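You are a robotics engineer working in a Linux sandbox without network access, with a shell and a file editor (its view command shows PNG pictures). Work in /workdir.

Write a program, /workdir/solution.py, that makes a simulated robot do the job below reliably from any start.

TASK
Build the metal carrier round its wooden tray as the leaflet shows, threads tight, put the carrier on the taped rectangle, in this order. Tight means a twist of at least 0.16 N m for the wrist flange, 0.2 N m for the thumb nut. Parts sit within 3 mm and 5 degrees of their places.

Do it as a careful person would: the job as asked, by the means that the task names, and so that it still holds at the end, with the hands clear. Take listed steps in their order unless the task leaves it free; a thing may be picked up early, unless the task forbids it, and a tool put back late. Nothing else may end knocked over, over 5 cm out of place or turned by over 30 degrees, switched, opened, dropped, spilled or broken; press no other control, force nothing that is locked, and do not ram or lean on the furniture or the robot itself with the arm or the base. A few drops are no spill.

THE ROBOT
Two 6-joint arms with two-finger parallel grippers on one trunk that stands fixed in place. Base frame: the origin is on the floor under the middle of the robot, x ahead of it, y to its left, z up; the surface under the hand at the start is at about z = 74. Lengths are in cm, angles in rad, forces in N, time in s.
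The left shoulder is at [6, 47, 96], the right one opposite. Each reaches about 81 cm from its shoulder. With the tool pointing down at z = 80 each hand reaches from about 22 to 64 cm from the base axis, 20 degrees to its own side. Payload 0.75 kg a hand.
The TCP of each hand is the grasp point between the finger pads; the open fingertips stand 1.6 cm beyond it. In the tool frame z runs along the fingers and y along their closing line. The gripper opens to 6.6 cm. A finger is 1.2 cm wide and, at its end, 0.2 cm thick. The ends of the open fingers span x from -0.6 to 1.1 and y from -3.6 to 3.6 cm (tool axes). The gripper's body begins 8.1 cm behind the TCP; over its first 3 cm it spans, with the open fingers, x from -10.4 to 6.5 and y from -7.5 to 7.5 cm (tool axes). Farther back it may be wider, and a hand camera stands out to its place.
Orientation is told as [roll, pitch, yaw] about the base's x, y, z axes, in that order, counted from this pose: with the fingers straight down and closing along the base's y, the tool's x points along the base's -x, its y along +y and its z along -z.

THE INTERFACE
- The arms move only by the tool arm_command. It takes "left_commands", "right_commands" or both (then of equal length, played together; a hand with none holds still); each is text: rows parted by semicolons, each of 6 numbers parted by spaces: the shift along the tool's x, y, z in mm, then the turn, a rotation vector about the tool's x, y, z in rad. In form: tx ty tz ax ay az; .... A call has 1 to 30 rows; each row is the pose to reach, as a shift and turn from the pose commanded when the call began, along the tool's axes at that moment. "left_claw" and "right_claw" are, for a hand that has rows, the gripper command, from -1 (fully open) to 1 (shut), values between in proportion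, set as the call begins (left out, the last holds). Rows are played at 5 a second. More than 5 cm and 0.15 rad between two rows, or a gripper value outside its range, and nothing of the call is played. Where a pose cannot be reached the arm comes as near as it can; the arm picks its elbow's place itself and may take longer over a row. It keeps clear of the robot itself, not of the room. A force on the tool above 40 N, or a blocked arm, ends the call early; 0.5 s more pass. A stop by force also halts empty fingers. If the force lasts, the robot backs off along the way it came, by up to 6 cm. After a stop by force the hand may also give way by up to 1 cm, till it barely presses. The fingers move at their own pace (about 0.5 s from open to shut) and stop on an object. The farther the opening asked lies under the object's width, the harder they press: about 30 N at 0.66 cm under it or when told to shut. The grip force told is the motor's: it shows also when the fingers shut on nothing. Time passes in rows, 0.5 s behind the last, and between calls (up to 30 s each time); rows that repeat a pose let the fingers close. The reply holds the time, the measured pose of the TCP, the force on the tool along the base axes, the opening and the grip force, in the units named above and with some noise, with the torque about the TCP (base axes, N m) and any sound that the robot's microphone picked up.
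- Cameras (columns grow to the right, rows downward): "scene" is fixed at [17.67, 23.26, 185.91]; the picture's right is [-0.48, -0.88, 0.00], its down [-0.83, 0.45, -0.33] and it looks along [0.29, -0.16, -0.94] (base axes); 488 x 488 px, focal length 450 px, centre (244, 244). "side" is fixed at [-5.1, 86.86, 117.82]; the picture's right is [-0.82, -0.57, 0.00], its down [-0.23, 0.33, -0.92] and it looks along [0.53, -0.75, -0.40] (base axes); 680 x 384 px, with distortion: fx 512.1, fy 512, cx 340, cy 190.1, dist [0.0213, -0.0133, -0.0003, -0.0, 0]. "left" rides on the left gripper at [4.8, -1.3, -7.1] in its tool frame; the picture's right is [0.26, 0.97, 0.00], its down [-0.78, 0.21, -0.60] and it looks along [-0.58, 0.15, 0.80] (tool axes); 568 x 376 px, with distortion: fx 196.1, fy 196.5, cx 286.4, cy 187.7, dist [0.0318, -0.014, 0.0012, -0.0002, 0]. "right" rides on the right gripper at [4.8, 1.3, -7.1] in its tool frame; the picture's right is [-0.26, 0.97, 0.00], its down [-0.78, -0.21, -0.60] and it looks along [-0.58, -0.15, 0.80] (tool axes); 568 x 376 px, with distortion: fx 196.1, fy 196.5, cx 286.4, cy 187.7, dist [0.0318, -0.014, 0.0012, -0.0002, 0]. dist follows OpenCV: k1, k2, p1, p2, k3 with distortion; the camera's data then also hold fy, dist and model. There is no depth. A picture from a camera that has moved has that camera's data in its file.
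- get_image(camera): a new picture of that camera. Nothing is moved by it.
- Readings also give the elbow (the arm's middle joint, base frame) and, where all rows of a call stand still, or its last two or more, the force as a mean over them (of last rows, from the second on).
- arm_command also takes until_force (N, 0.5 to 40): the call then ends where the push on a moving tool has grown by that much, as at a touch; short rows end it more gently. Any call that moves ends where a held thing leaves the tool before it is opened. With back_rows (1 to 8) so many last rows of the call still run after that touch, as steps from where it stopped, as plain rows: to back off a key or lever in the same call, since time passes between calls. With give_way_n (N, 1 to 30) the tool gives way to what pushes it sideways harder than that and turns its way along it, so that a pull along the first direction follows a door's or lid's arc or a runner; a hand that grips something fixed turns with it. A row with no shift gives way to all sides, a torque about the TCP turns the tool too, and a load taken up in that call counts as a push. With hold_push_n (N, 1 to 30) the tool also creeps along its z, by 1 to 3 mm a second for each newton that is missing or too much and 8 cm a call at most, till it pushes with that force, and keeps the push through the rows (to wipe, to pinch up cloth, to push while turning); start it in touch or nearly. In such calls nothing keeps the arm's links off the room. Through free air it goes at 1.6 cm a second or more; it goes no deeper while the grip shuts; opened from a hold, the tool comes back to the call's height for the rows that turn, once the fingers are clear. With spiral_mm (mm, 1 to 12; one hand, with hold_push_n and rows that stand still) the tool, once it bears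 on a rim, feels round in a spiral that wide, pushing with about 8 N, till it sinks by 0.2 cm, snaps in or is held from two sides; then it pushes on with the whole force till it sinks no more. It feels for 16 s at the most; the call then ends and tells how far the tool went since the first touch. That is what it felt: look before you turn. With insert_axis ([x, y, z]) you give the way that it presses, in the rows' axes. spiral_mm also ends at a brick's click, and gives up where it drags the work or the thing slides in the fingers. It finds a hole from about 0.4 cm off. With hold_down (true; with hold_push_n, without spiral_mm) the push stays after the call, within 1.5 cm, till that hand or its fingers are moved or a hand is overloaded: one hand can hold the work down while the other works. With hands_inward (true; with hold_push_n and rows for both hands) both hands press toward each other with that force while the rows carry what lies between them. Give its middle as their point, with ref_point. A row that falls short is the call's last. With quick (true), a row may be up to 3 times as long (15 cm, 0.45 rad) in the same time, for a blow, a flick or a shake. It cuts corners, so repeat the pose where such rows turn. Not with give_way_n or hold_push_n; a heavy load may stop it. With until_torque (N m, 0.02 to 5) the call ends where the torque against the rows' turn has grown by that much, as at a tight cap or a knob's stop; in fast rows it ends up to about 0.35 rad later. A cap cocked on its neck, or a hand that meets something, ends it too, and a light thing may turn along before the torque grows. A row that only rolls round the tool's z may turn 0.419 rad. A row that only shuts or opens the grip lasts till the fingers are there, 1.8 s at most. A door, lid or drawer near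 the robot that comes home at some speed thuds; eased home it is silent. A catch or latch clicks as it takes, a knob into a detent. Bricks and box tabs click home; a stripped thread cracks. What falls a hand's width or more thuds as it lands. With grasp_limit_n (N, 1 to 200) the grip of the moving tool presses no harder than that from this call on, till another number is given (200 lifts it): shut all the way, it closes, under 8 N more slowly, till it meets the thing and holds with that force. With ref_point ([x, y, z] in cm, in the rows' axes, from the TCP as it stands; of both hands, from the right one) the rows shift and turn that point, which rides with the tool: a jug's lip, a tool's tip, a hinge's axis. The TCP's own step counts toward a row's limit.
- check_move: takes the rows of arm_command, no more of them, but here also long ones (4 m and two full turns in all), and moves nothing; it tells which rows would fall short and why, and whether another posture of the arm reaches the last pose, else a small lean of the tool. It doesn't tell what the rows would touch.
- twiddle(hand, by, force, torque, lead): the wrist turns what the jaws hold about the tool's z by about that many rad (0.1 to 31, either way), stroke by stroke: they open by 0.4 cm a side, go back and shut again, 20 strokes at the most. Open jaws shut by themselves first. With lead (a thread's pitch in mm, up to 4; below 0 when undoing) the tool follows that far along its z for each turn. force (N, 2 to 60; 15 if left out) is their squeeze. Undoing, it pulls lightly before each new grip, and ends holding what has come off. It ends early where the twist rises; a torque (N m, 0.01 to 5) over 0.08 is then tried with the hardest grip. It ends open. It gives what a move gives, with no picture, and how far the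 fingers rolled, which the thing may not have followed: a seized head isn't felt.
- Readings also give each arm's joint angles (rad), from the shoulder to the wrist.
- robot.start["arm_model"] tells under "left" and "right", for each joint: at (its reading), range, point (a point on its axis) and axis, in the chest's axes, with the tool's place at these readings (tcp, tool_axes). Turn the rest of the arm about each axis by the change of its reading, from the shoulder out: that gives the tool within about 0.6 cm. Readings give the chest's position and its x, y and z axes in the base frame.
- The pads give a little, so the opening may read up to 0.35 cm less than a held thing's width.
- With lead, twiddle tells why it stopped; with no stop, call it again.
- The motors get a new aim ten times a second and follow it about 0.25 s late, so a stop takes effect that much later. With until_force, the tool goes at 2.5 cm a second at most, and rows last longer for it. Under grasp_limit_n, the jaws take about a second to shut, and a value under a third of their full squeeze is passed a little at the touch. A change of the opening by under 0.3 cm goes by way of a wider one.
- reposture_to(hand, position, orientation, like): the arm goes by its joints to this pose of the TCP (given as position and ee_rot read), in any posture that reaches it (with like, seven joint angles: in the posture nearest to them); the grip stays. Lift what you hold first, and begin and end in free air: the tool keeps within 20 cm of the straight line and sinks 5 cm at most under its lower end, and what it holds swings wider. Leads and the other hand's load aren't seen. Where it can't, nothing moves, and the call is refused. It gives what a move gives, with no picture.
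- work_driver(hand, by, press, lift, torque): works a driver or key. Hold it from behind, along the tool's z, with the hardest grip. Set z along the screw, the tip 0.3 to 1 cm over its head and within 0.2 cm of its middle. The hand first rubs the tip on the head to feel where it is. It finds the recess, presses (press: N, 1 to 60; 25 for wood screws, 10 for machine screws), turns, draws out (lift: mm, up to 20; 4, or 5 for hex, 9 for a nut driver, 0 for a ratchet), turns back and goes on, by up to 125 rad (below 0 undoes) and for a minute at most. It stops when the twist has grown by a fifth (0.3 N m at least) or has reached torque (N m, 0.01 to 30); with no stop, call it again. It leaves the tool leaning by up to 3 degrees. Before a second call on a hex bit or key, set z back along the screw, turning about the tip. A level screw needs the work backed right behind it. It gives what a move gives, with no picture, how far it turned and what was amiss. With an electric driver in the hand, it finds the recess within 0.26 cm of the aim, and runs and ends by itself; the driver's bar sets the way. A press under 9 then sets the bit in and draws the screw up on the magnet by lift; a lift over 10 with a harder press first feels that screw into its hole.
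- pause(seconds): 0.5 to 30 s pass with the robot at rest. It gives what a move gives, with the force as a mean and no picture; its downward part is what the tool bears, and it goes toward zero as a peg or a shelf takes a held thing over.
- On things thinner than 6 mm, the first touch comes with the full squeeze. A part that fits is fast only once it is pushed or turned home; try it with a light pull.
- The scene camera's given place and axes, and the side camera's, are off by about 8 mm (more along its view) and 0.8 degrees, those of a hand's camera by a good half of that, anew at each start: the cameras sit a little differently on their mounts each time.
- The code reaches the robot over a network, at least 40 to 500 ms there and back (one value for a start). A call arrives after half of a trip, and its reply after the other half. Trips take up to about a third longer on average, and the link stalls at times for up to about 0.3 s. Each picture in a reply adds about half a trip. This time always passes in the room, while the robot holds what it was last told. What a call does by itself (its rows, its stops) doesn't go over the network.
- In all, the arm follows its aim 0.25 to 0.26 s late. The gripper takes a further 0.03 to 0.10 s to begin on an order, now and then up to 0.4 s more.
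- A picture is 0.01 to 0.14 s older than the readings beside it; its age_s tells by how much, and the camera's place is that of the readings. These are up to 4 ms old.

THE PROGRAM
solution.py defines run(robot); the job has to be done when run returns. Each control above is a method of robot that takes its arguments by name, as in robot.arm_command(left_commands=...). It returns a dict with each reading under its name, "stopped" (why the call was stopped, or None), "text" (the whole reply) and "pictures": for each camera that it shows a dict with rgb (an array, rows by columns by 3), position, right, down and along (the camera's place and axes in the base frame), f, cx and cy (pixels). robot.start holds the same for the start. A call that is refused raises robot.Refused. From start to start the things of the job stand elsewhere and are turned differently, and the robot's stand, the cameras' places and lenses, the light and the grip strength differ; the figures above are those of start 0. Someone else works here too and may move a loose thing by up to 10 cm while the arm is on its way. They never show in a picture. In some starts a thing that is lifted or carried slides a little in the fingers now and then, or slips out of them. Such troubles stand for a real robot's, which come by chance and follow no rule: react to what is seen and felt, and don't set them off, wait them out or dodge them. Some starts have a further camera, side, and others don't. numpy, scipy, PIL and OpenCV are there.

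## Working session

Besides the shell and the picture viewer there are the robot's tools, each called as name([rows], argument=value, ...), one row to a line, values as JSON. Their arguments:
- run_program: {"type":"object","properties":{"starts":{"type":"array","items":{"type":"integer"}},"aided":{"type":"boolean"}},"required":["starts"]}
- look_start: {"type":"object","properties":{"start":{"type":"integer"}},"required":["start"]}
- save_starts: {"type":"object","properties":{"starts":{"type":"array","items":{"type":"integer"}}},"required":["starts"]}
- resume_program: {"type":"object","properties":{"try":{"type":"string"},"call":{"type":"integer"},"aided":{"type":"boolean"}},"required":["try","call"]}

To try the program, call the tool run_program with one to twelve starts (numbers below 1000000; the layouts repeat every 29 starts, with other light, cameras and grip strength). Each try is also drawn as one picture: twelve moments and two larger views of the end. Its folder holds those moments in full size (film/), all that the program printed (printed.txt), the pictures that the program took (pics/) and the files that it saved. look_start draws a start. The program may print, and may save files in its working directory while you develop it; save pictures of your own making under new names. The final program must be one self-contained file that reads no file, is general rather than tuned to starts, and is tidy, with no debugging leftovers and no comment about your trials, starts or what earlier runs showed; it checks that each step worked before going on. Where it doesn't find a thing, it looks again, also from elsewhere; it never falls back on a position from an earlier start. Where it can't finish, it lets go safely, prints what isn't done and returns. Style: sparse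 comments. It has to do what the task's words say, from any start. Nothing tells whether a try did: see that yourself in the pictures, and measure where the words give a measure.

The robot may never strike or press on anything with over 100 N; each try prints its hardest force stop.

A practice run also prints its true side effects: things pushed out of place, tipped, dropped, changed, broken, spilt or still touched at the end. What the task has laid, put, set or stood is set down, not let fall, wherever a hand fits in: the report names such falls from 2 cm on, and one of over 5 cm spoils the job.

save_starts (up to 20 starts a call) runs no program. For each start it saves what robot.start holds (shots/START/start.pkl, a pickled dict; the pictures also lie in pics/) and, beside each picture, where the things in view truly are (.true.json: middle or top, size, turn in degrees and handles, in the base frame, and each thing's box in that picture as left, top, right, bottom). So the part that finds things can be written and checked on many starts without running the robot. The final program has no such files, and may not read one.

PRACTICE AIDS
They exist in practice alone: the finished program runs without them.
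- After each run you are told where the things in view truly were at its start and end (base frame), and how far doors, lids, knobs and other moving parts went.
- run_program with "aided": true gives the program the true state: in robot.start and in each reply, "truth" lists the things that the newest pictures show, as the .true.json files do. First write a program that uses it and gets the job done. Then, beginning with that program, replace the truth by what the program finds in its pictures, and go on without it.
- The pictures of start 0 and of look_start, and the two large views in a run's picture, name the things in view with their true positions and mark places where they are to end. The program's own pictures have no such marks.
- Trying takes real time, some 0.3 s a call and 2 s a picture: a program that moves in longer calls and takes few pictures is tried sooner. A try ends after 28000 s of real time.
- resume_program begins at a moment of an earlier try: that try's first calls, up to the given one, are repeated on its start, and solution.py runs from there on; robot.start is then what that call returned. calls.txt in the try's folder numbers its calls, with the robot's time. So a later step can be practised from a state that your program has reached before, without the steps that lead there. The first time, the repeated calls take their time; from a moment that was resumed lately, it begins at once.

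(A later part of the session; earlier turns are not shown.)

```bash
cd /workdir && cat src/i_hands.py src/j_carrier.py
```

```text
# ---------------------------------------------------------------- taking and putting

class Grips:
    """Ways to hold a thing: tool poses in its frame that bring a point of the pads to one of the given points.

    Shut with a skew on a flat thing, the pads bring it into line with them once it is free: that is held.
    """

    def __init__(self, points, yaws, leans, width, gape, above, pad, skews=(0,), askew=20.0, extra=0.0, press=0.0):
        k, yaw, lean, self.skew = grid(range(len(points)), yaws, np.radians(leans), np.radians(skews)).T
        points, canted = np.array(points, float)[k.astype(int)], Rz(yaw) @ Rx(self.skew)
        points[:, 2] += np.maximum((TIP[2] - pad[2]) * (np.cos(lean) - 1) + 0.46 * np.abs(np.sin(lean)), 0)
        self.pose, self.held = (Pose(points - R @ pad, R) for R in (canted @ Ry(lean) @ DOWN, Rz(yaw) @ Ry(lean) @ DOWN))
        self.up, self.cost = canted[:, :, 2], extra + 2 * lean ** 2 + askew * np.abs(self.skew)
        self.width, self.gape, self.above, self.pad, self.press = width, gape, above, pad, press

    def __getitem__(self, i):
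        some = copy.copy(self)
        for name in ("pose", "held", "up", "cost", "skew"):
            setattr(some, name, getattr(self, name)[i])
        return some

    def over(self, pose, height):
        return pose @ self.pose.shifted(height * self.up)


ENDS, ACROSS, ROUND = (0, PI), (-PI / 2, PI / 2), np.arange(24) * PI / 12
LEANS, FAR = np.arange(-45, 46, 15), (-30, -15, 15, 25, 35, 42, 48, 54, 59)
HANDLES = Grips(grid((-HANDLE, HANDLE), (0, -2, 2), [HANDLE_Z]), ACROSS, LEANS[1:-1], 0.95, 3.0, 2.2, vec(0.3, 0, 0.3),
                np.outer(SIDES, (7, 18, 28, 37, 46, 55)).ravel(), 1.0)
HANDLES.cost += 0.5 * np.abs(HANDLES.pose(HANDLES.pad)[:, 1])
PLATES = Grips(grid([0], (-2.8, -1.9, 1.9, 2.8), [14.15]), ACROSS, LEANS, 0.38, 2.2, 2.1, vec(0.43, 0, 0.65),
               (0, -6, 6, -12, 12, -18, 18, -24, 24, -29, 29))
PLATES.cost += np.abs(PLATES.pose(PLATES.pad)[:, 1]) * np.where(PLATES.skew, 1.5, 0.3)
GRIPS = {
    "carrier": HANDLES[HANDLES.up[:, 0] * HANDLES.pose.p[:, 0] > 0],
    "tray": Grips([(0, s * 8.745, 1.63) for s in SIDES], ENDS, LEANS, 0.35, 1.4, 1.4, vec(0.43, 0, 1.1)),
    "cartridge": Grips([(x, 0, -0.08) for x in (-0.8, -2, -3.2, 0.2)], ENDS, LEANS, 1.85, 2.9, 1.6, vec(0.43, 0, 1.3),
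                       (0, -6, 6), 40.0, press=0.15),
    "plate": PLATES,
    "head": Grips([(0, 0, 2.0)], ENDS, LEANS, 3.55, 5.2, 3.2, vec(0.43, 0, 0.7)),
    "nut": Grips([(0, 0, 1.0)], ROUND, [0], 2.45, 3.8, 1.6, vec(0, 0, 0.85)),
    "flange": Grips([(0, 0, 3.1)], ROUND, [0], 4.1, 5.6, 2.1, vec(0, 0, 0.3)),
    "coupler": Grips([(0, 0, 1.8)], ROUND, [0], 1.45, 3.0, 2.5, vec(0.3, 0, 0.5)),
}
FETCHING = {
    "head": Grips([(0, 0, 4.0)], ROUND, FAR[2:], 0.55, 2.0, 1.5, vec(0.43, 0, 1.1), extra=8),
    "nut": Grips([(0, 0, 1.0)], ROUND, FAR, 2.45, 3.8, 1.6, vec(0.43, 0, 1.1)),
    "flange": Grips([(0, 0, 3.1)], ROUND, FAR, 4.1, 5.6, 1.9, vec(0.43, 0, 0.8)),
    "coupler": Grips([(0, 0, z) for z in (2.0, 2.6)], ROUND, FAR, 1.4, 3.0, 1.9, vec(0.43, 0, 0.9)),
}
IN_HAND = spread(0.12, 0.05, 0.12, 0.01, 0.025, 0.01)
WEIGHTS = {"tray": 0.8, "cartridge": 0.6, "plate": 1.6, "head": 4.0}


def variants(thing):
    """The turns about the upright that leave a thing as it is."""
    return Pose(R=Rz(np.arange(0, 2 * PI - 0.01, thing.period or PI / 12)))


class Hands(Bench):
    """Picks things up, sets them down, and passes them over the table from arm to arm."""

    def effort(self, arm, poses, height):
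        return np.maximum(arm.strain(poses), arm.strain(poses.shifted(height * EZ)))

    def passable(self, arm, room, poses, way):
        """Which tool poses the hand can come to from that far off."""
        free, way = np.ones(len(poses.p), bool), way + 0 * poses.p
        for share in (0, 0.4, 1):
            free[free] = room(joints(arm.name, poses[free].shifted(share * way[free]))) > -0.03
        return free

    def usable(self, arm, thing, grips, pose):
        """Those of the grips by which an arm can take a thing at that pose, the cheapest first."""
        grips, height = grips[:], grips.above + 1
        grips.cost = grips.cost + self.effort(arm, pose @ grips.pose, height)
        grips = grips[np.argsort(grips.cost)[:min(160, np.isfinite(grips.cost).sum())]]
        room = self.room(arm, *[thing] * (thing is not self.carrier), width=grips.gape)
        return grips[self.passable(arm, room, pose @ grips.pose, height * grips.up @ pose.R.T)]

    def landing(self, arm, thing, grips, targets, height, gape):
        """Cost, grip and target of the cheapest way to put a thing, held by one of the grips, at one of the targets."""
        k, g = grid(range(len(targets.p)), range(len(grips.cost))).T.astype(int)
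        poses = targets[k] @ grips.held[g]
        cost = grips.cost[g] + self.effort(arm, poses, height)
        order = np.argsort(cost)[:np.isfinite(cost).sum()]
        room = self.room(arm, thing, width=gape - 0.35)
        for some in np.split(order, range(24, len(order), 24)):
            for i in some[self.passable(arm, room, poses[some], height * EZ)]:
                return cost[i], grips[g[i]], k[i]
        return np.inf, None, None

    def come_to(self, arm, thing, grip):
        """Brings the open fingers round a thing."""
        if abs(arm.width - grip.gape) > 0.2:
            arm.jaws(grip.gape)
        self.travel(arm, grip.over(thing.pose, grip.above + 1))
        for _ in range(3):
            self.measure([self.picture(arm)], thing)
            goal, over = (grip.over(thing.pose, height) for height in (0, grip.above))
            if not np.isfinite(arm.strain(goal)) or self.room(arm, thing, width=grip.gape)(joints(arm.name, goal)[None]) < -0.3:
                raise Trouble(f"the {thing.name} has to be taken another way")
            near = norm((arm.pose.p - over.p)[:2]) < 0.5 + norm(grip.up[:2])
            arm.line(over, 0.8)
            if near:
                break
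        arm.settle(over, within=0.15, height=0.4, tries=3)
        if not arm.line(goal, 0.6, free=False) or arm.pose.p[2] > goal.p[2] + 0.4:
            raise Trouble(f"the fingers do not get round the {thing.name}")
        arm.settle(goal, within=0.11, height=0.12 + grip.press, tries=4)
        if grip.press:
            arm.line(arm.pose.shifted(-grip.press * EZ), 0.3, free=False)

    def grasp(self, arm, thing, grip):
        self.come_to(arm, thing, grip)
        gently = grip.skew and thing in self.plates
        arm.jaws(0, 8 if gently else 5, grasp_limit_n=8 if gently else 200)
        if not -0.35 < arm.width - grip.width < 0.3 + 2 * abs(grip.skew) * bool(gently):
            raise Trouble(f"the fingers miss the {thing.name}")
        arm.grip = grip

    def take(self, arm, thing, grip, lift=3.8):
        self.grasp(arm, thing, grip)
        thing.origin = copy.copy(thing)
        rel = grip.held.inv if grip.skew else arm.pose.inv @ thing.pose
        rel = rel.shifted(-rel(grip.held(grip.pad))[1] * EY)
        swing = lever(rel.p - grip.pad)
        thing.ride(arm, rel, swing @ IN_HAND @ swing.T * (1 if thing.period else 0.3))
        arm.bear(WEIGHTS.get(thing.name, 0.3))
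        arm.rise(lift, 0.5)
        if grip.skew:
            arm.jaws(0, 4, grasp_limit_n=200)
        self.check_hold(arm)
        self.measure([self.picture(arm)], thing)

    def let_go(self, arm, opening, height):
        arm.bear(0)
        arm.rest()
        arm.jaws(opening, 4, grasp_limit_n=200)
        arm.rise(height, 0.6)

    def set_down(self, arm, target):
        thing = self.holding(arm)
        self.travel(arm, (target @ thing.rel.inv).shifted(2.8 * EZ))
        self.check_hold(arm)
        self.measure([self.picture(arm)], thing)
        goal = target @ thing.rel.inv
        arm.line(goal.shifted(0.8 * EZ), 0.8)
        arm.line(goal.shifted(-0.25 * EZ), 0.35, free=False)
        thing.stand(thing.pose)
        self.let_go(arm, arm.grip.gape, arm.grip.above + 1)
        self.measure([self.picture(arm)], thing)

    def free_spots(self, thing, keep_out=()):
        """Poses at which a thing would stand clear of the table's edge, of the other things and of these shapes."""
        lo, hi = self.table.min(0), self.table.max(0)
        at = grid(np.arange(lo[0], hi[0], 2.0), np.arange(lo[1], hi[1], 2.0), np.arange(0, thing.period or 0.1, PI / 12))
        at = at[np.min([norm(at[:, :2] - s[:2], axis=1) for s in SHOULDER.values()], 0) < 66]
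        x, y = thing.shape.boxes[0, 1, :2]
        line, spots = np.linspace((y - x, 0, 1), (x - y, 0, 1), 1 + int(x - y)), flat(*at.T)
        spots = spots[self.inland(spots(line)).min(1) > y + 1.5]
        boxes = boxes_of([(t.shape, t.pose) for t in self.placed(thing, *self.arms)] + list(keep_out))
        return spots[np.concatenate([box_gaps(boxes, spots[i:i + 300](line), y) for i in range(0, len(spots.p), 300)]) > 2.3]

    def relay(self, thing, taker, suits=lambda pose: True, keep_out=()):
        """Moves a thing to where the taker gets it best, or else nearer to that arm; tells whether it could."""
        spots, turns = self.free_spots(thing, keep_out), variants(thing)[::1 if thing.period else 2]
        worth = np.min([g.cost + taker.strain(spots @ g.pose) for g in GRIPS[thing.name][::1 if thing.period else 6]], 0)
        worth = np.minimum(worth + 0.02 * norm(spots.p - thing.pose.p, axis=1), norm(spots.p - SHOULDER[taker.name], axis=1) / 3)
        plans = []
        for arm, kind in itertools.product(self.arms, (GRIPS, FETCHING)):
            grips = self.usable(arm, thing, kind[thing.name], thing.pose) if thing.name in kind else ()
            if not thing.period:
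                grips = grips[np.sort(np.unique(grips.held.R[:, 2].round(2), axis=0, return_index=True)[1])]
            near = np.flatnonzero(norm((spots.p - SHOULDER[arm.name])[:, :2], axis=1) < 73)
            near = near[np.argsort(worth[near])[:700]]
            for grip in grips[:6]:
                cost = worth[near] + 0.4 * (grip.cost + arm.strain(spots[near][:, None] @ turns @ grip.held).min(1))
                plans += [(c, i, arm, grip) for c, i in zip(cost, near) if c < np.inf]
        tried, chosen = [], None
        for _, i, arm, grip in sorted(plans, key=lambda plan: plan[0]):
            key = np.r_[spots.p[i, :2], 8 * spots[i].yaw, 9 * (arm is taker), 9 * grip.held.R[2]]
            if tried and norm(key - tried, axis=1).min() < 3.5:
                continue
            tried.append(key)
            k = self.landing(arm, thing, grip[None], spots[i] @ turns, 2.5, grip.gape)[2]
            if k is not None and suits(spots[i]):
                chosen = arm, grip, spots[i] @ turns[k]
                break
            if k is not None and not chosen and norm(spots.p[i] - thing.pose.p) > 6:
                chosen = arm, grip, spots[i] @ turns[k]
            if len(tried) > (80 if chosen else 400):
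                break
        if chosen:
            arm, grip, target = chosen
            self.take(arm, thing, grip)
            self.set_down(arm, target)
        return bool(chosen)


# ---------------------------------------------------------------- sliding the carrier

FOOT = np.array([(-10.6, -9.4), (-4, -10.8), (4, -10.8), (10.6, -9.4), (10.6, -5), (13.6, -4.5), (13.6, 4.5), (10.6, 5),
                 (10.6, 9.4), (-10.6, 9.4), (-10.6, 5), (-13.6, 4.5), (-13.6, -4.5), (-10.6, -5)])
FOOT = np.r_[np.linspace(FOOT, np.roll(FOOT, 1, 0), 4, endpoint=False).reshape(-1, 2), grid((-5, 5), (-5, 5))]
FOOT = np.c_[FOOT, np.full(len(FOOT), 0.2)]


def glide(*poses):
    """Table poses in small steps from one of these to the next."""
    out = [np.r_[poses[0].p[:2], poses[0].yaw][None]]
    for pose in poses[1:]:
        last = out[-1][-1]
        d = np.r_[pose.p[:2] - last[:2], wrap(pose.yaw - last[2])]
        out.append(np.linspace(last, last + d, 2 + int(norm(d * (1, 1, 13)) / 0.7))[1:])
    return flat(*np.vstack(out).T)


def trail(start, goal, side, bow):
    """Table poses along a curve on which the carrier follows the handle on that side like a trailer."""
    t = np.linspace(0, 1, 90)[:, None]
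    pull = side * norm(goal.p - start.p) / 3
    a, b, c, d = start.p, start.p + bow[0] * pull * start.R[:, 0], goal.p - bow[1] * pull * goal.R[:, 0], goal.p
    at = (1 - t) ** 3 * a + 3 * t * (1 - t) ** 2 * b + 3 * t * t * (1 - t) * c + t ** 3 * d
    heading = side * ((1 - t) ** 2 * (b - a) + 2 * t * (1 - t) * (c - b) + t * t * (d - c))
    return flat(*at.T[:2], np.arctan2(heading[:, 1], heading[:, 0]))


class Mover(Hands):
    """Slides the carrier over the table by its handles."""

    def loose(self):
        return [t for t in (self.head, self.flange, *self.nuts, *self.couplers) if t.mark]

    def berth(self, poses):
        """The gap between the carrier at these poses and the table's edge or the things that stay where they are."""
        boxes = boxes_of((t.shape, t.pose) for t in self.placed(self.carrier, *self.arms, *self.loose()))
        gaps = [box_gaps(boxes, poses[i:i + 200](FOOT), 0) for i in range(0, len(poses.p), 200)]
        return np.minimum(np.concatenate(gaps), self.inland(poses.p) - 10.5)

    def course(self, goal, tries=1):
        """Of so many free paths for the carrier the one with the least in its way, or None."""
        start, paths = self.carrier.pose, []
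        need = min(1.5, self.berth(start[None])[0] - 0.2, self.berth(goal[None])[0] - 0.2)
        for wide in np.linspace(0, 9, 30):
            middle = start.nudged(0.5 * goal.minus(start) + wide * rng.normal(size=6) * (1, 1, 0, 0, 0, 0.04))
            path = glide(start, middle, goal)
            if len(paths) < tries and self.berth(path).min() > need:
                paths.append(path)
        return min(paths, key=lambda path: len(path.p) + 25 * len(self.in_way(path)), default=None)

    def swept(self, path):
        return [(self.carrier.shape, pose) for pose in path[::-3]]

    def in_way(self, path):
        boxes = boxes_of(self.swept(path))
        return [t for t in self.loose() if box_gaps(boxes, t.pose(t.shape.balls()[:, :3]), t.shape.balls()[:, 3]) < 1.2]

    def towing(self, path, side=0):
        """The arm and grip that take the carrier farthest along a path, and through how many of its poses."""
        plans = []
        for arm in self.arms:
            grips = self.usable(arm, self.carrier, GRIPS["carrier"], path[0])
            for grip in grips[side * grips.pose.p[:, 0] >= 0]:
                cost = grip.cost + arm.strain(path @ grip.pose)
                n = np.argmax(np.r_[cost, np.inf] > max(7, cost[0] + 1))
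                plans.append((cost[:n].max() - 30 * n / len(cost), n, arm, grip))
        best = None
        for score, n, arm, grip in sorted(plans, key=lambda plan: plan[0])[:40]:
            if best and best[0] <= score:
                break
            gaps = self.room(arm, self.carrier, width=grip.gape)(joints(arm.name, path[:n] @ grip.pose))
            free = np.argmax(np.r_[gaps, -9] < min(0.8, gaps[0] - 0.2))
            score += 30 * (n - free) / len(path.p)
            if free >= min(5, len(path.p)) and not (best and best[0] <= score):
                best = score, arm, grip, free
        return best and best[1:]

    def drag(self, path, side=0, within=0.6):
        """Slides the carrier along a path for as far as one grip takes it and it keeps to the path."""
        carrier = self.carrier
        plan = self.towing(path, side) or self.towing(path)
        if not plan:
            raise Trouble("neither hand gets at the carrier's handles")
        arm, grip, n = plan
        self.grasp(arm, carrier, grip)
        rel, handle = carrier.pose.inv @ arm.pose, grip.pose(grip.pad)

        def pull(poses):
            done = arm.follow([np.r_[[arm.angles], joints(arm.name, poses @ rel)]], 0.7, free=False)
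            carrier.stand(arm.pose @ rel.inv, 0.6, 0.06)
            self.measure([self.picture(arm)], carrier)
            return done and arm.width > 0.5 and norm(arm.pose(grip.pad) - carrier.pose(handle)) < 1.5

        try:
            for i in range(1, n, 20):
                stretch_of = path[i:min(i + 20, n)]
                if not pull(stretch_of) or norm(carrier.pose.minus(stretch_of[-1]) * (1, 1, 0, 0, 0, 13)) > 3.5:
                    return
            lead = np.zeros(3)
            for _ in range(4 * (n == len(path.p))):
                miss = (path[-1](handle) - carrier.pose(handle)) * (1, 1, 0)
                lead = lead + 0.8 * miss
                if norm(miss) < within or not pull(glide(carrier.pose, path[-1].shifted(lead))[1:]):
                    return
        finally:
            arm.rest()
            arm.jaws(grip.gape, 4)
            arm.line(arm.pose.shifted((grip.above + 0.5) * carrier.pose.R @ grip.up), 0.8, free=False)

    def review(self):
        """Makes sure from above that the loose things still are where they were."""
        for arm in self.arms:
            self.park(arm)
        view = self.picture(self.scene)
        for thing in [t for t in (self.carrier, self.tray, *self.loose()) if t.mark]:
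            fit = self.fit(view, thing, thing.pose, thing.mark.cov + spread(0.3, 0.3, 0.01, 0.001, 0.001, 0.01), True)
            if (fit.part < 0.3 or fit.share + fit.tint < 1.4) and not self.confirm(thing):
                thing.lose()
                self.find(thing)

    def shift_carrier(self, goal):
        path = None
        for _ in range(12):
            if norm(goal.minus(self.carrier.pose) * (1, 1, 0, 0, 0, 13)) < 1.6:
                return
            self.review()
            path = path or self.course(goal, 12)
            if path is None:
                raise Trouble("the carrier has no free way")
            blocking = self.in_way(path)
            if not blocking:
                self.drag(path)
            if not any([self.relay(thing, self.builder, keep_out=self.swept(path)) for thing in blocking]):
                path = None
        raise Trouble("the carrier does not get to its place")

    def station(self, cost, suits):
        """The cheapest free place for the carrier that suits; cost rates an array of poses."""
        now = self.carrier.pose
        spots = flat(*grid(np.arange(26, 66, 1.5), np.arange(-45, 46, 1.5), now.yaw + np.arange(-7, 8) * PI / 12).T)
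        price = cost(spots) + 0.03 * norm(spots.p - now.p, axis=1) + 0.8 * np.abs(wrap(spots.yaw - now.yaw))
        order = np.argsort(price)[:min(9000, np.isfinite(price).sum())]
        spots, price = spots[order], price[order]
        gap = self.berth(spots)
        price = np.where(gap > 1.2, price + np.maximum(3.5 - gap, 0), np.inf)
        for i in peaks(np.c_[spots.p, 12 * spots.R[:, :2, 0]], -price, 2.5, 60):
            if self.course(spots[i]) is not None:
                with self.supposing():
                    for thing in self.in_way(spots[i][None]):
                        thing.lose()
                    self.carrier.stand(spots[i])
                    if suits():
                        return spots[i]
        raise Trouble("there is no place to build the carrier")

    def deliver(self):
        """Slides the carrier onto the middle of the rectangle."""
        carrier, handles = self.carrier, vec((-HANDLE, 0, 0), (HANDLE, 0, 0))
        self.confirm(self.tape)
        for _ in range(12):
            goals = self.tape.pose @ variants(self.tape) @ Pose((0, 0.7, 0))
            start = carrier.pose
            goal = goals[np.argmax(goals.R[:, :, 0] @ start.R[:, 0])]
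            misses = norm((goal(handles) - start(handles))[:, :2], axis=1)
            if misses.max() < 0.3:
                return
            path, side = glide(start, goal), SIDES[misses.argmax()]
            if norm(goal.p - start.p) > 12:
                side = np.sign((goal.p - start.p) @ goal.R[:, 0])
                paths = [trail(start, goal, side, bow) for bow in grid((1, 0.7, 0.45), (1, 1.4))]
                path = max(paths, key=lambda poses: min(self.berth(poses).min(), 1))
                if self.berth(path).min() < 0:
                    path, side = self.course(goal), 0
            self.drag(path, side, 0.12)
            view = self.look(carrier.pose.p + 6 * EZ, 30, 38) if norm(goal.p - carrier.pose.p) < 6 else None
            if view:
                self.spot(view, self.tape)
                self.measure([view], carrier)
        raise Trouble("the carrier does not come to rest on the rectangle")
```

```bash
cd /workdir && cat src/k_job.py; cat dv/e6.py; cat dv/log.py dv/hooks.py; cat build.py lg.sh
```

```text
# ---------------------------------------------------------------- the job

TOP = FRAME + 15.0
HOVER = 0.7
SEATED = spread(0.1, 0.1, 0.03, 0.002, 0.002, 0.01)


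class Seat:
    """The place of a part on its base.

    The part first meets something at the height of the mouth and slides down to that of the floor. Its points have to
    be brought within so much of their places, or else it is swayed by so much along x and y. The fingers open to gape.
    """

    def __init__(self, base, at, mouth, points, within, gape, yaw=0.0, play=SEATED, floor=0.0, sway=(0, 0), watched=False):
        self.base, self.rel, self.mouth, self.floor, self.play = base, Pose(at, Rz(yaw)), mouth, floor, play
        self.points, self.within, self.sway, self.gape = np.array(points, float), within, sway, gape
        self.watched, self.thing = watched, None

    @property
    def pose(self):
        return self.base.pose @ self.rel

    def nearest(self, thing, pose):
        """The seated pose that is nearest to a pose of the thing."""
        rel = self.pose.inv @ pose
        if thing.name == "cartridge":
            return self.pose @ Pose(R=Rx(np.arctan2(rel.R[2, 1], rel.R[2, 2])))
        return self.pose @ Pose(R=Rz(rel.yaw - (wrap(rel.yaw, thing.period) if thing.period else 0)))

    def miss(self, thing):
        """How a thing lies off the seat, in the seat's axes."""
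        return both(self.pose.R.T) @ thing.pose.minus(self.nearest(thing, thing.pose))

    def holds(self, thing):
        miss = self.miss(thing)
        return np.abs(miss[:2]).max() < 0.6 and -0.45 < miss[2] < self.floor + 0.3 and norm(miss[3:]) < 0.065

    def adopt(self, thing, play):
        """Lets a thing ride on the base where it is, turned by its symmetry to match the seat."""
        thing.ride(self.base, self.base.pose.inv @ thing.pose @ self.nearest(thing, thing.pose).inv @ self.pose, play)


class Job(Mover):
    def __init__(self, robot):
        super().__init__(robot)
        self.builder, self.witness, carrier, head, axis = self.left, [], self.carrier, self.head, [(0, 0, 0)]
        self.tray_seat = Seat(carrier, (0, 0, FRAME), 2.1, oblong(7.3, 6, 0), 0.08, 1.2, sway=(0.5, 0.4), watched=True)
        self.grooves = [Seat(self.tray, (0, PITCH * (i - 2), 1.35), 1.85, [(-6.8, 0, 0), (6.8, 0, 0)], 0.09,
                             2.8 if i % 4 else 2.3, PI * i, IN_GROOVE, sway=(0.4, 0.2)) for i in range(5)]
        self.slots = [Seat(carrier, (s * SLOT, 0, FRAME), 2.15, [(0, -6, 0), (0, 6, 0)], 0.08, 1.4, sway=(0.6, 0),
                           play=spread(0.04, 0.08, 0.03, 0.003, 0.02, 0.005), watched=True) for s in SIDES]
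        self.head_seat = Seat(carrier, (0, 0, TOP), ROD_TOP - TOP, [(-ROD, 0, 0), (ROD, 0, 0)], 0.06, 5.2, sway=(0.4, 0.4),
                              play=spread(0.03, 0.03, 0.04, 0.01, 0.003, 0.003), watched=True)
        self.rods = [Seat(head, (s * ROD, 0, 0.68), ROD_TOP - TOP - 0.68, axis, 0.05, 3.3, floor=0.7) for s in SIDES]
        self.stud = Seat(head, (0, 0, 3.26), 1.34, axis, 0.05, 5.2, floor=0.7)
        self.nipples = [Seat(head, (s * NIPPLE, 0, 3.16), 1.14, axis, 0.05, 2.6, floor=0.6) for s in SIDES]

    def prepare(self):
        self.survey()
        for arm in self.arms:
            self.calibrate(arm, 6)
        for thing in self.missing():
            self.find(thing)
        self.builder = min(self.arms, key=lambda arm: norm(self.pad.pose.p - SHOULDER[arm.name]))
        for thing in self.loose():
            if not any(s.mark is thing.mark and s.eye is not self.scene for s in self.sightings) and not self.confirm(thing):
                self.mistakes.append((thing, thing.pose.p))
                thing.mark = None
                self.find(thing)
        self.find_tips()

    def find_tips(self):
        """Sees which way each cartridge points."""
        unsure = [t for t in self.cartridges if t.base is self.pad]
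        for _ in range(5):
            view = self.look(self.pad.pose.p + EZ, 22, 30)
            if view and self.spot(view, self.pad):
                for thing in list(unsure):
                    play = turned(thing.play, self.pad.pose.R)
                    fits = [self.fit(view, thing, pose, 2 * play) for pose in thing.pose @ Pose(R=Rz(ENDS))]
                    worse, better = sorted(fits, key=lambda fit: fit.score)
                    if better.part > 0.6 and better.score > max(0.95, worse.score + 0.15):
                        thing.ride(self.pad, thing.home @ Pose(R=Rz(ENDS[fits.index(better)])), thing.play)
                        unsure.remove(thing)
            if not unsure:
                return
        raise Trouble("the cartridges are not made out")

    def route_to(self, thing, seat, pose=None):
        """Cost and grip of the builder's cheapest way to take a thing straight to a seat."""
        grips = self.usable(self.builder, thing, GRIPS[thing.name], pose or thing.pose)
        grips = grips if thing.period else grips[:1]
        return self.landing(self.builder, thing, grips, seat.pose @ variants(thing), seat.mouth + 1.5, seat.gape)[:2]

    def fetch(self, things, seat):
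        """Gets one of the things into the builder's hand, held so that it can go to the seat."""
        for _ in range(4):
            cost, grip, thing = min(((*self.route_to(t, seat), t) for t in things), key=lambda plan: plan[0])
            if cost < (7 if thing.name in FETCHING else np.inf):
                return self.take(self.builder, thing, grip)
            movable = sorted((t for t in things if t.name in FETCHING), key=lambda t: norm(t.pose.p - seat.pose.p))
            if not any(self.relay(t, self.builder, lambda pose: self.route_to(t, seat, pose)[0] < 5.5) for t in movable):
                break
        if not grip:
            raise Trouble(f"the {things[0].name} cannot be brought to its place")
        self.take(self.builder, thing, grip)

    def bring(self, arm, thing, seat):
        grip = copy.copy(arm.grip)
        grip.held, targets = thing.rel.inv, seat.pose @ variants(thing)
        k = self.landing(arm, thing, grip[None], targets, seat.mouth + 1.5, seat.gape)[2]
        if k is None:
            k = np.argmin(self.effort(arm, targets @ thing.rel.inv, seat.mouth + 1.5))
        self.travel(arm, (targets[k] @ thing.rel.inv).shifted((seat.mouth + 2.3) * EZ))

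    def watch(self, arm, thing):
        """Brings the other hand's camera to where it sees a held thing from the side."""
        def rate(sights):
            edge_on = np.maximum(0.5 - np.abs(unit(sights) @ thing.pose.R[:, 0]), 0) * upright
            return 50 * (unit(sights)[:, 2] - 0.6) ** 2 + 25 * edge_on + 0.3 * norm(sights, axis=1)

        upright, other = thing in self.plates, self.other(arm)
        other.jaws(OPEN, 2)
        self.witness = [other] * bool(self.approach(thing.pose.p + 3 * upright * EZ, 22, 38, [other], 1.0, rate))

    def sight(self, arm, thing, seat):
        """The tool's pose with the thing seated, by what the cameras show of both."""
        self.check_hold(arm)
        self.measure([self.picture(eye) for eye in self.witness + [arm]], seat.base, thing)
        return seat.nearest(thing, thing.pose) @ thing.rel.inv

    def align(self, arm, thing, seat):
        """Brings a thing near the mouth of its seat; gives the tool's pose with the thing seated."""
        for _ in range(4):
            goal = self.sight(arm, thing, seat)
            over, points = goal.shifted((seat.mouth + HOVER) * EZ), thing.rel(seat.points)
            miss = over(points) - arm.pose(points)
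            if np.abs(miss).max() < 0.65:
                break
            if miss[:, 2].max() > 0.3:
                arm.rise(miss[:, 2].max() + 0.2)
            arm.line(over.shifted(0.2 * EZ), 0.6)
        return goal

    def feel(self, arm, thing, seat):
        """Sways a thing to and fro through its place under a light push."""
        t = np.linspace(0, 1, 31)[1:, None]
        bearing = PI * t + rng.uniform(0, PI)
        path = np.sin(6 * PI * t) * np.c_[np.cos(bearing), np.sin(bearing)] if seat.sway[1] else np.sin(4 * PI * t) * (1, 0)
        path = (path * seat.sway) @ seat.pose.R[:, :2].T
        down = thing.pose.p - arm.pose(-WRIST * EZ)
        arm.press(3)
        arm.sway(np.cross(down, path) / (down @ down))

    def lower(self, arm, thing, seat, goal):
        """Goes down by short stages, feeling round where it is held up; tells whether it got to the floor."""
        def height():
            return (arm.pose @ thing.rel).p[2] - (goal @ thing.rel).p[2]

        patience = 2 * any(seat.sway)
        for _ in range(16):
            before = height()
            arm.line(goal.shifted(max(before - 0.75, seat.floor - 0.3) * EZ), 0.3, free=False)
            if height() < seat.floor + 0.28 - 0.1 * (height() < before - 0.1):
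                return True
            if height() > before - 0.2:
                if not patience:
                    return False
                patience -= 1
                self.feel(arm, thing, seat)
        return False

    def insert(self, arm, thing, seat):
        """Dips a thing into the mouth of its seat, again and again if need be, and lowers it."""
        for i in range(8):
            goal = self.align(arm, thing, seat).shifted(min(i, 3) * rng.normal(size=3) * (0.025, 0.025, 0))
            mouth = goal.shifted((seat.mouth - 0.1) * EZ)
            arm.settle(mouth, thing.rel(seat.points), seat.within, 0.2, 10, HOVER, 0.015)
            arm.dip(mouth.p[2] - 0.5)
            if self.lower(arm, thing, seat, goal):
                self.sight(arm, thing, seat)
                if seat.holds(thing):
                    return
            arm.rise(goal.p[2] + seat.mouth + HOVER + 0.2 - arm.pose.p[2], 0.5)
        raise Trouble(f"the {thing.name} does not go into its place")

    def install(self, things, seat):
        """Takes one of the things to a seat, and sees that it is there."""
        arm, self.witness = self.builder, []
        if not self.holding(arm):
            self.fetch([t for t in things if t.on(self.carrier)] or things, seat)
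        thing = self.holding(arm)
        self.bring(arm, thing, seat)
        if seat.watched:
            self.watch(arm, thing)
        self.insert(arm, thing, seat)
        if seat in self.nipples:
            self.click(arm, thing, seat)
        if seat in self.slots:
            arm.settle(seat.nearest(thing, thing.pose) @ thing.rel.inv, within=0.08, height=0.5, lean=0.03)
        seat.adopt(thing, 4 * SEATED + seat.play + spread(0, 0, 0.3 * seat.floor, 0, 0, 0))
        self.let_go(arm, seat.gape, arm.grip.above + 1)
        self.measure([self.picture(eye) for eye in self.witness + [arm]], thing)
        if not seat.holds(thing):
            raise Trouble(f"the {thing.name} does not sit right")
        thing.home, thing.play, seat.thing = seat.rel, seat.play + spread(0, 0, seat.floor, 0, 0, 0), thing

    def recover(self, trouble):
        """Frees the hands of what they do not hold, and finds again what has gone astray."""
        for arm in self.arms:
            if arm not in self.parked:
                if not self.holding(arm) and arm.width < 1.2:
                    arm.jaws(1.4)
                if self.room(arm)(arm.angles[None]) < 0.5:
                    arm.rise(2.5)
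        if isinstance(trouble, Unseen) and trouble.thing.stack[0].mark and not self.confirm(trouble.thing.stack[0]):
            trouble.thing.stack[0].lose()
        for thing in self.missing():
            self.find(thing)

    def persist(self, step, *args):
        for _ in range(5):
            try:
                return step(*args)
            except Trouble as trouble:
                self.recover(trouble)
        step(*args)

    def fill(self, things, seats, fasten=None):
        for seat in seats:
            if not seat.thing:
                self.persist(self.install, [t for t in things if all(s.thing is not t for s in seats)], seat)
            if fasten:
                self.persist(fasten, seat)

    def place_for_tray(self):
        arm, seat = self.builder, self.tray_seat

        def cost(spots):
            grips = self.usable(arm, self.tray, GRIPS["tray"], self.tray.pose)
            seats = spots[:, None] @ seat.rel @ variants(self.tray)
            return np.min([g.cost + arm.strain(seats @ g.held).min(1) for g in grips] + [np.full(len(spots.p), 99)], 0)

        if self.route_to(self.tray, seat)[0] > 8:
            self.shift_carrier(self.station(cost, lambda: self.route_to(self.tray, seat)[0] < 6))

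    def framed(self):
        return self.supposing(*zip(self.plates, self.slots), (self.head, self.head_seat))

    def gather(self, station):
        """Fetches early the parts that the carrier, built at that place, would cut off."""
        def reached(pose):
            with self.supposing(*zip(self.plates, self.slots)) if thing is self.head else self.framed():
                self.carrier.stand(station)
                return any(self.usable(arm, thing, kind[thing.name], pose).cost.size
                           for arm in self.arms for kind in (GRIPS, FETCHING))

        for thing in 2 * self.loose():
            if not reached(thing.pose):
                self.relay(thing, self.builder, reached, self.swept(self.course(station, 12) or station[None]))

    def place_for_building(self):
        def cost(spots):
            wrists = spots(vec((-ROD, 0, TOP + 5 + WRIST), (ROD, 0, TOP + 5 + WRIST), (0, 0, TOP + 9 + WRIST)))
            reach = norm(wrists - SHOULDER[self.builder.name], axis=2)
            askew = 2 * np.abs(wrap(spots.yaw - self.tape.pose.yaw, PI))
            return np.where(reach.max(1) < 58, ((np.maximum(reach - 51, 0) / 2.5) ** 2).sum(1) + askew, np.inf)

        def suits():
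            if not all(self.route_to(thing, seat)[1] for thing, seat in zip(self.cartridges, self.grooves)):
                return False
            with self.supposing():
                for seat in self.slots:
                    cost, plate = min(((self.route_to(t, seat)[0], t) for t in self.plates if t.on(self.rack)),
                                      key=lambda plan: plan[0])
                    plate.ride(seat.base, seat.rel, seat.play)
                    if cost == np.inf:
                        return False
            with self.framed():
                return self.towing(glide(self.carrier.pose, self.carrier.pose.shifted(8 * unit(self.tape.pose.p - self.carrier.pose.p))))

        station = self.station(cost, suits)
        self.gather(station)
        self.shift_carrier(station)
        self.gather(self.carrier.pose)

    def click(self, arm, thing, seat):
        raise NotImplementedError

    def tighten(self, seat):
        raise NotImplementedError

    def steps(self):
        return [("finding the parts", self.prepare),
                ("room for the tray", lambda: self.persist(self.place_for_tray)),
                ("the tray", lambda: self.fill([self.tray], [self.tray_seat])),
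                ("room for building", lambda: self.persist(self.place_for_building)),
                ("the cartridges", lambda: self.fill(self.cartridges, self.grooves)),
                ("the side plates", lambda: self.fill(self.plates, self.slots)),
                ("the head", lambda: self.fill([self.head], [self.head_seat])),
                ("the thumb nuts", lambda: self.fill(self.nuts, self.rods, self.tighten)),
                ("the flange", lambda: self.fill([self.flange], [self.stud], self.tighten)),
                ("the couplers", lambda: self.fill(self.couplers, self.nipples)),
                ("the carrier onto the rectangle", lambda: self.persist(self.deliver))]
def tt(thing):
    L=tr(thing.name)
    if not L: return None
    return min(L,key=lambda t:norm(np.array(t.get('centre',t.get('top')))-thing.pose.p))
def st(arm,thing,seat,tag): say('* ',tag,mm(seat.miss(thing)),ff(arm),'M',arm.reply[arm.name+'_moment'],'spun %.2f'%arm.spun,'ff',arm.reply[arm.name+'_finger_force'],loc(thing))
def tighten(B,seat):
    arm,thing=B.builder,seat.thing; snap(B)
    grips=GRIPS[thing.name][:]; grips.gape=seat.gape
    q=joints(arm.name,thing.pose@grips.pose); grip=grips[np.argmin(np.abs(SIGN[arm.name]*(q[:,5]-arm.x[5])+2.7))]
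    B.come_to(arm,thing,grip); N=len([s for s in B.rods+[B.stud] if s.thing])
    for i in range(20):
        arm.jaws(0,6,grasp_limit_n=12); st(arm,thing,seat,'shut')
        done=arm.roll(2.9-arm.spun,until_torque=.1); st(arm,thing,seat,'rolled %s'%done)
        if not done:
            arm.rest(); st(arm,thing,seat,'rest')
            if arm.spun<2.4 and seat.miss(thing)[2]<.3:
                arm.jaws(0,4,grasp_limit_n=200); st(arm,thing,seat,'hard')
                for k in range(12):
                    arm.roll(.015,.005); st(arm,thing,seat,'  more %d'%k)
                    if abs(arm.reply[arm.name+'_moment'][2])>(.45 if N==2 else .33): break
                arm.rest(); st(arm,thing,seat,'rest'); break
        arm.jaws(seat.gape,3,grasp_limit_n=200); arm.roll(-2.8-arm.spun)
        try: B.measure([B.picture(arm)],thing)
        except Unseen: say('* unseen')
        goal=Pose((thing.pose@grip.pose).p,Rz(arm.pose.yaw+PI)@DOWN)
        arm.settle(goal,[grip.pad],.08,.12,6,lean=.012)
    B.let_go(arm,seat.gape,3); B.measure([B.picture(arm)],thing); st(arm,thing,seat,'done'); snap(B)
def click(B,arm,thing,seat):
    snap(B)
    for F in (5,10,15,20,26):
        arm.press(F); st(arm,thing,seat,'pushed %d'%F)
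        if 'click' in arm.reply['text']: break
    arm.rest(); st(arm,thing,seat,'rest'); arm.dip(arm.pose.p[2]+.6); st(arm,thing,seat,'pulled')
Job.tighten=tighten; Job.click=click
def rec(B,trouble,f=Job.recover):
    D.cpu+=1
    if D.cpu>3: say('* TROUBLE',trouble); raise RuntimeError('stop')
    f(B,trouble)
Job.recover=rec
def main(robot):
    B=reseat(unsnap('/workdir/runs/009_start33/snap0475.pkl',robot)); B.left.load=.3
    try: play_steps(B,7)
    finally: snap(B)
# ---- event log and snapshots
def loc(thing):
    """truth of the thing nearest to the belief, in the true carrier's frame"""
    key={'tray':'tray','plate':'plate','head':'head'}.get(thing.name,thing.name)
    L=tr(key); C=tr('carrier')
    if not L: return 'T?'
    ref=thing.pose.p if thing.known else thing.last
    t=min(L,key=lambda t:norm(np.array(t.get('centre',t.get('top')))-ref)); c=np.array(t.get('centre',t.get('top')))
    if not C: return 'T%s y%s t%s'%(c,t.get('yaw'),t.get('tilt'))
    C=C[0]; F=flat(*C['centre'][:2],np.radians(C['yaw']))@Pose((0,.7,0))
    return 'T%s y%.0f t%s'%(np.round(F.inv(c),2),(t.get('yaw',0)-C['yaw']+180)%360-180,t.get('tilt'))
def mm(m): return '[%s|%s]'%(' '.join('%.2f'%v for v in m[:3]),' '.join('%.1f'%v for v in np.degrees(m[3:])))
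def ff(a): return 'w%.2f F%s'%(a.width,np.round(a.reply[a.name+'_force']))
@wrapm(Hands,'take')
def _(f,B,arm,thing,grip,*a,**k):
    say('* take',arm.name,thing.name,fmt(thing.pose),'lean%.0f skew%.0f cost%.1f'%(np.degrees(np.arcsin(grip.held.R[2,0])),np.degrees(grip.skew),grip.cost))
    r=f(B,arm,thing,grip,*a,**k); say('  taken',ff(arm),'inhand',mm(thing.rel.minus(grip.held.inv)) if thing.period and thing.name!='cartridge' else np.round(thing.rel(grip.held(grip.pad))-grip.pad,2),loc(thing)); return r
@wrapm(Hands,'set_down')
def _(f,B,arm,target,*a,**k):
    t=B.holding(arm); r=f(B,arm,target,*a,**k); say('* set_down',t.name,fmt(target),'->',fmt(t.pose)); return r
@wrapm(Mover,'drag')
def _(f,B,path,*a,**k):
    s=B.carrier.pose; r=f(B,path,*a,**k); say('* drag',fmt(s),'for',fmt(path[-1]),'->',fmt(B.carrier.pose),[(t['centre'],t['yaw']) for t in tr('carrier')]); return r
@wrapm(Job,'sight')
def _(f,B,arm,thing,seat):
    r=f(B,arm,thing,seat); say('  sight',thing.name,mm(seat.miss(thing)),ff(arm),loc(thing)); return r
@wrapm(Job,'align')
def _(f,B,arm,thing,seat):
    r=f(B,arm,thing,seat); say('  aligned',mm(seat.miss(thing))); return r
@wrapm(Job,'lower')
def _(f,B,arm,thing,seat,goal):
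    say('  dipped',mm(seat.miss(thing)),ff(arm),loc(thing)); n=D.n; r=f(B,arm,thing,seat,goal); say('  lower',r,'calls',D.n-n,mm(seat.miss(thing)),ff(arm),loc(thing)); return r
@wrapm(Job,'feel')
def _(f,B,arm,thing,seat):
    a=seat.miss(thing); f(B,arm,thing,seat); say('  feel',mm(a),'->',mm(seat.miss(thing)),ff(arm))
@wrapm(Job,'watch')
def _(f,B,arm,thing):
    f(B,arm,thing); o=B.other(arm); d=o.pose(o.mount.p)-thing.pose.p; say('  watch',len(B.witness),'dist %.0f'%norm(d),np.round(unit(d)@thing.pose.R,2))
@wrapm(Job,'install')
def _(f,B,things,seat,*a):
    r=f(B,things,seat,*a); say('* installed',seat.thing.name,mm(seat.miss(seat.thing)),loc(seat.thing)); return r
@wrapm(Job,'recover')
def _(f,B,trouble):
    tb=traceback.extract_tb(trouble.__traceback__)
    say('* TROUBLE',trouble,'<'.join(x.name for x in tb[::-1] if x.name not in('_','<lambda>'))[:90]); snap(B); return f(B,trouble)
@wrapm(Arm,'settle')
def _(f,a,goal,*x,**k):
    n=D.n; r=f(a,goal,*x,**k); say('   settle',r,D.n-n,mm(a.pose.minus(goal))); return r
class Pk(pickle.Pickler):
    def persistent_id(s,o):
        if isinstance(o,Proxy): return 'robot'
        if isinstance(o,type) and globals().get(o.__name__) is o and o.__module__==__name__: return o.__name__
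def snap(B):
    for a in B.arms: a.reply={k:v for k,v in a.reply.items() if k not in('pictures','arm_model')}
    with open('snap%04d.pkl'%D.n,'wb') as f: Pk(f).dump(B)
def unsnap(path,robot):
    class Un(pickle.Unpickler):
        def persistent_load(s,p): return robot if p=='robot' else globals()[p]
    B=Un(open(path,'rb')).load(); D.B=B; D.n=int(path[-8:-4])
    for a in B.arms: a.__dict__.setdefault('load',0.0)
    N=Job(robot) if 0 else None
    return B
def reseat(B):
    """new Seat objects for an old snapshot"""
    N=copy.copy(B); init=Mover.__init__; Mover.__init__=lambda s,r:None; Job.__init__(N,None); Mover.__init__=init; N.builder=B.builder
    al=lambda J:[J.tray_seat,*J.grooves,*J.slots,J.head_seat,*J.rods,J.stud,*J.nipples]
    for a,b in zip(al(B),al(N)): b.thing=a.thing
    D.B=N; return N
def which(robot):
    import glob
    for f in glob.glob('/workdir/shots/*/pics/000_scene.json'):
        import json
        if norm(np.array(json.load(open(f))['position'])-robot.start['pictures']['scene']['position'])<.02: return int(f.split('/')[3])
def play_steps(B,first=0,last=99):
    for i,(name,step) in enumerate(B.steps()):
        if first<=i<=last:
            say('* STEP',i,name); i and snap(B); step()


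# ======== development hooks
import pickle, time, traceback, copy
np.set_printoptions(precision=3, suppress=True, linewidth=200)
class D: pics=[]; calls=[]; lines=[]; t=0; B=None; truth=None; n=0; cpu=0
def say(*a):
    D.lines.append('[%d %.0fs p%d] '%(D.n,D.t,len(D.pics))+' '.join(str(x) for x in a))
def PP(T): return None if T is None else (np.array(T.p),np.array(T.R))
def fmt(T): return '(%.2f %.2f %.2f y%.1f t%.1f)'%(*T.p,np.degrees(T.yaw),np.degrees(np.arccos(min(1,abs(T.R[2,2])))))
class Proxy:
    def __init__(s,r): s._r=r; s.start=r.start; s.Refused=r.Refused; D.truth=r.start.get('truth')
    def __getattr__(s,k):
        f=getattr(s._r,k)
        def g(**a):
            D.n+=1
            try: r=f(**a)
            except Exception as e: say('REFUSED',k,str(e)[:300]); raise
            D.t=r.get('time',D.t)
            if r.get('truth'): D.truth=r['truth']
            D.calls.append((k,{x:y for x,y in a.items()},{x:y for x,y in r.items() if x not in('pictures','arm_model')}))
            if k=='get_image': D.last=dict(r['pictures'][a['camera']]); D.last['truth']=r.get('truth')
            else:
                keys=('time:','left_','right_','chest','left joints','right joints')
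                extra=[l for l in r['text'].split('\n') if l and not l.startswith(keys)]
                if extra: say('  <%s>'%k,' | '.join(extra)[:500])
            return r
        return g
def state(B): return [(t.name,PP(t.pose)) if t.known else (t.name,None) for t in B.things]
def wrapm(cls,name):
    def deco(h):
        f=getattr(cls,name); setattr(cls,name,lambda self,*a,**k:h(f,self,*a,**k))
    return deco
@wrapm(Bench,'picture')
def _(f,B,eye):
    v=f(B,eye); D.B=B; p=D.last; p.update(cam=eye.name,q=v.q.copy(),width=getattr(eye,'width',0),n=D.n,t=D.t,fits=[],x=eye.x.copy(),mount=PP(eye.mount),state=state(B))
    p['rgb']=cv2.imencode('.png',p['rgb'])[1]; v.rec=p; v.i=len(D.pics); D.pics.append(p); return v
@wrapm(Bench,'fit')
def _(f,B,view,thing,pose,cov,whole=False):
    r=f(B,view,thing,pose,cov,whole)
    if not whole:
        d=r.pose.minus(pose)
        view.rec['fits'].append(dict(i=B.things.index(thing),rel=PP(r.rel),guess=PP(pose),share=r.share,tint=r.tint,part=r.part,info=getattr(r,'info',None),held=thing.base is view.eye))
        say('   fit pic',view.i,view.eye.name,thing.name,'sh%.2f ti%.2f pa%.2f off%.1f'%(r.share,r.tint,r.part,getattr(r,'off',0)),'d',np.round(d[:3],2),np.round(np.degrees(d[3:]),1))
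    return r
@wrapm(Bench,'hunt')
def _(f,B,view,thing,*a,**k):
    r=f(B,view,thing,*a,**k); say('hunt',view.i,thing.name,fmt(thing.pose) if r else 'NO',k); return r
def dump():
    B=D.B
    out=dict(pics=D.pics,calls=D.calls)
    if B:
        out['x']={e.name:e.x for e in B.arms+[B.scene]}; out['state']=state(B)
        ids={}
        out['sight']=[dict(eye=s.eye.name,q=s.q,mark=None if s.mark is None else ids.setdefault(id(s.mark),len(ids)),pose=s.mark and PP(s.mark.pose),rel=PP(s.rel),W=s.weight,miss=s.miss) for s in B.sightings]
        for a in B.arms: say(a.name,'x',np.round(np.degrees(a.x[:6]),2),np.round(a.x[6:9],2),np.round(np.degrees(a.x[9:]),2),'stick',np.round(a.stick*1000,1))
    pickle.dump(out,open('data.pkl','wb')); open('log.txt','w').write('\n'.join(D.lines)+'\n')
def tr(name): return [t for t in D.truth if name in t['name']]
def devrun(main,robot):
    t0=time.time(); c0=time.process_time()
    try: main(Proxy(robot))
    except Exception: say(traceback.format_exc()); print(traceback.format_exc()[-600:])
    say('real %.0f cpu %.0f'%(time.time()-t0,time.process_time()-c0)); print(D.lines[-1]); dump()
import sys,glob
s=''.join(open(f).read() for f in sorted(glob.glob('/workdir/src/[a-l]_*.py')))
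if len(sys.argv)>1: s+=open('/workdir/dv/hooks.py').read()+open('/workdir/dv/log.py').read()+open('/workdir/dv/%s.py'%sys.argv[1]).read()+'\n\ndef run(robot):\n    devrun(main,robot)\n'
compile(s,'solution.py','exec'); open('/workdir/solution.py','w').write(s); print(len(s.split('\n')),'lines')
#!/bin/bash
# lg.sh RUN START [level] [from call] [to call]
f=runs/$(printf %03d $((10#$1)))_start$2/log.txt; pat='\] \*'; [ "$3" = 2 ] && pat='\] (\*|  [a-z<])'; [ "$3" = 3 ] && pat='\]'
grep -E "^\[[0-9]+ .*$pat" $f | grep -vE "> stops so far[^|]*$" | awk -v a=${4:-0} -v b=${5:-99999} '{n=substr($1,2)+0; if(n>=a&&n<=b)print}' | sed -E 's/ +/ /g; s/\[ /[/g; s/ \]/]/g; s/74\.0[01] //g; s/ t0\.[0-2]\)/)/g; s/fit pic //' | cut -c1-${W:-190}
```

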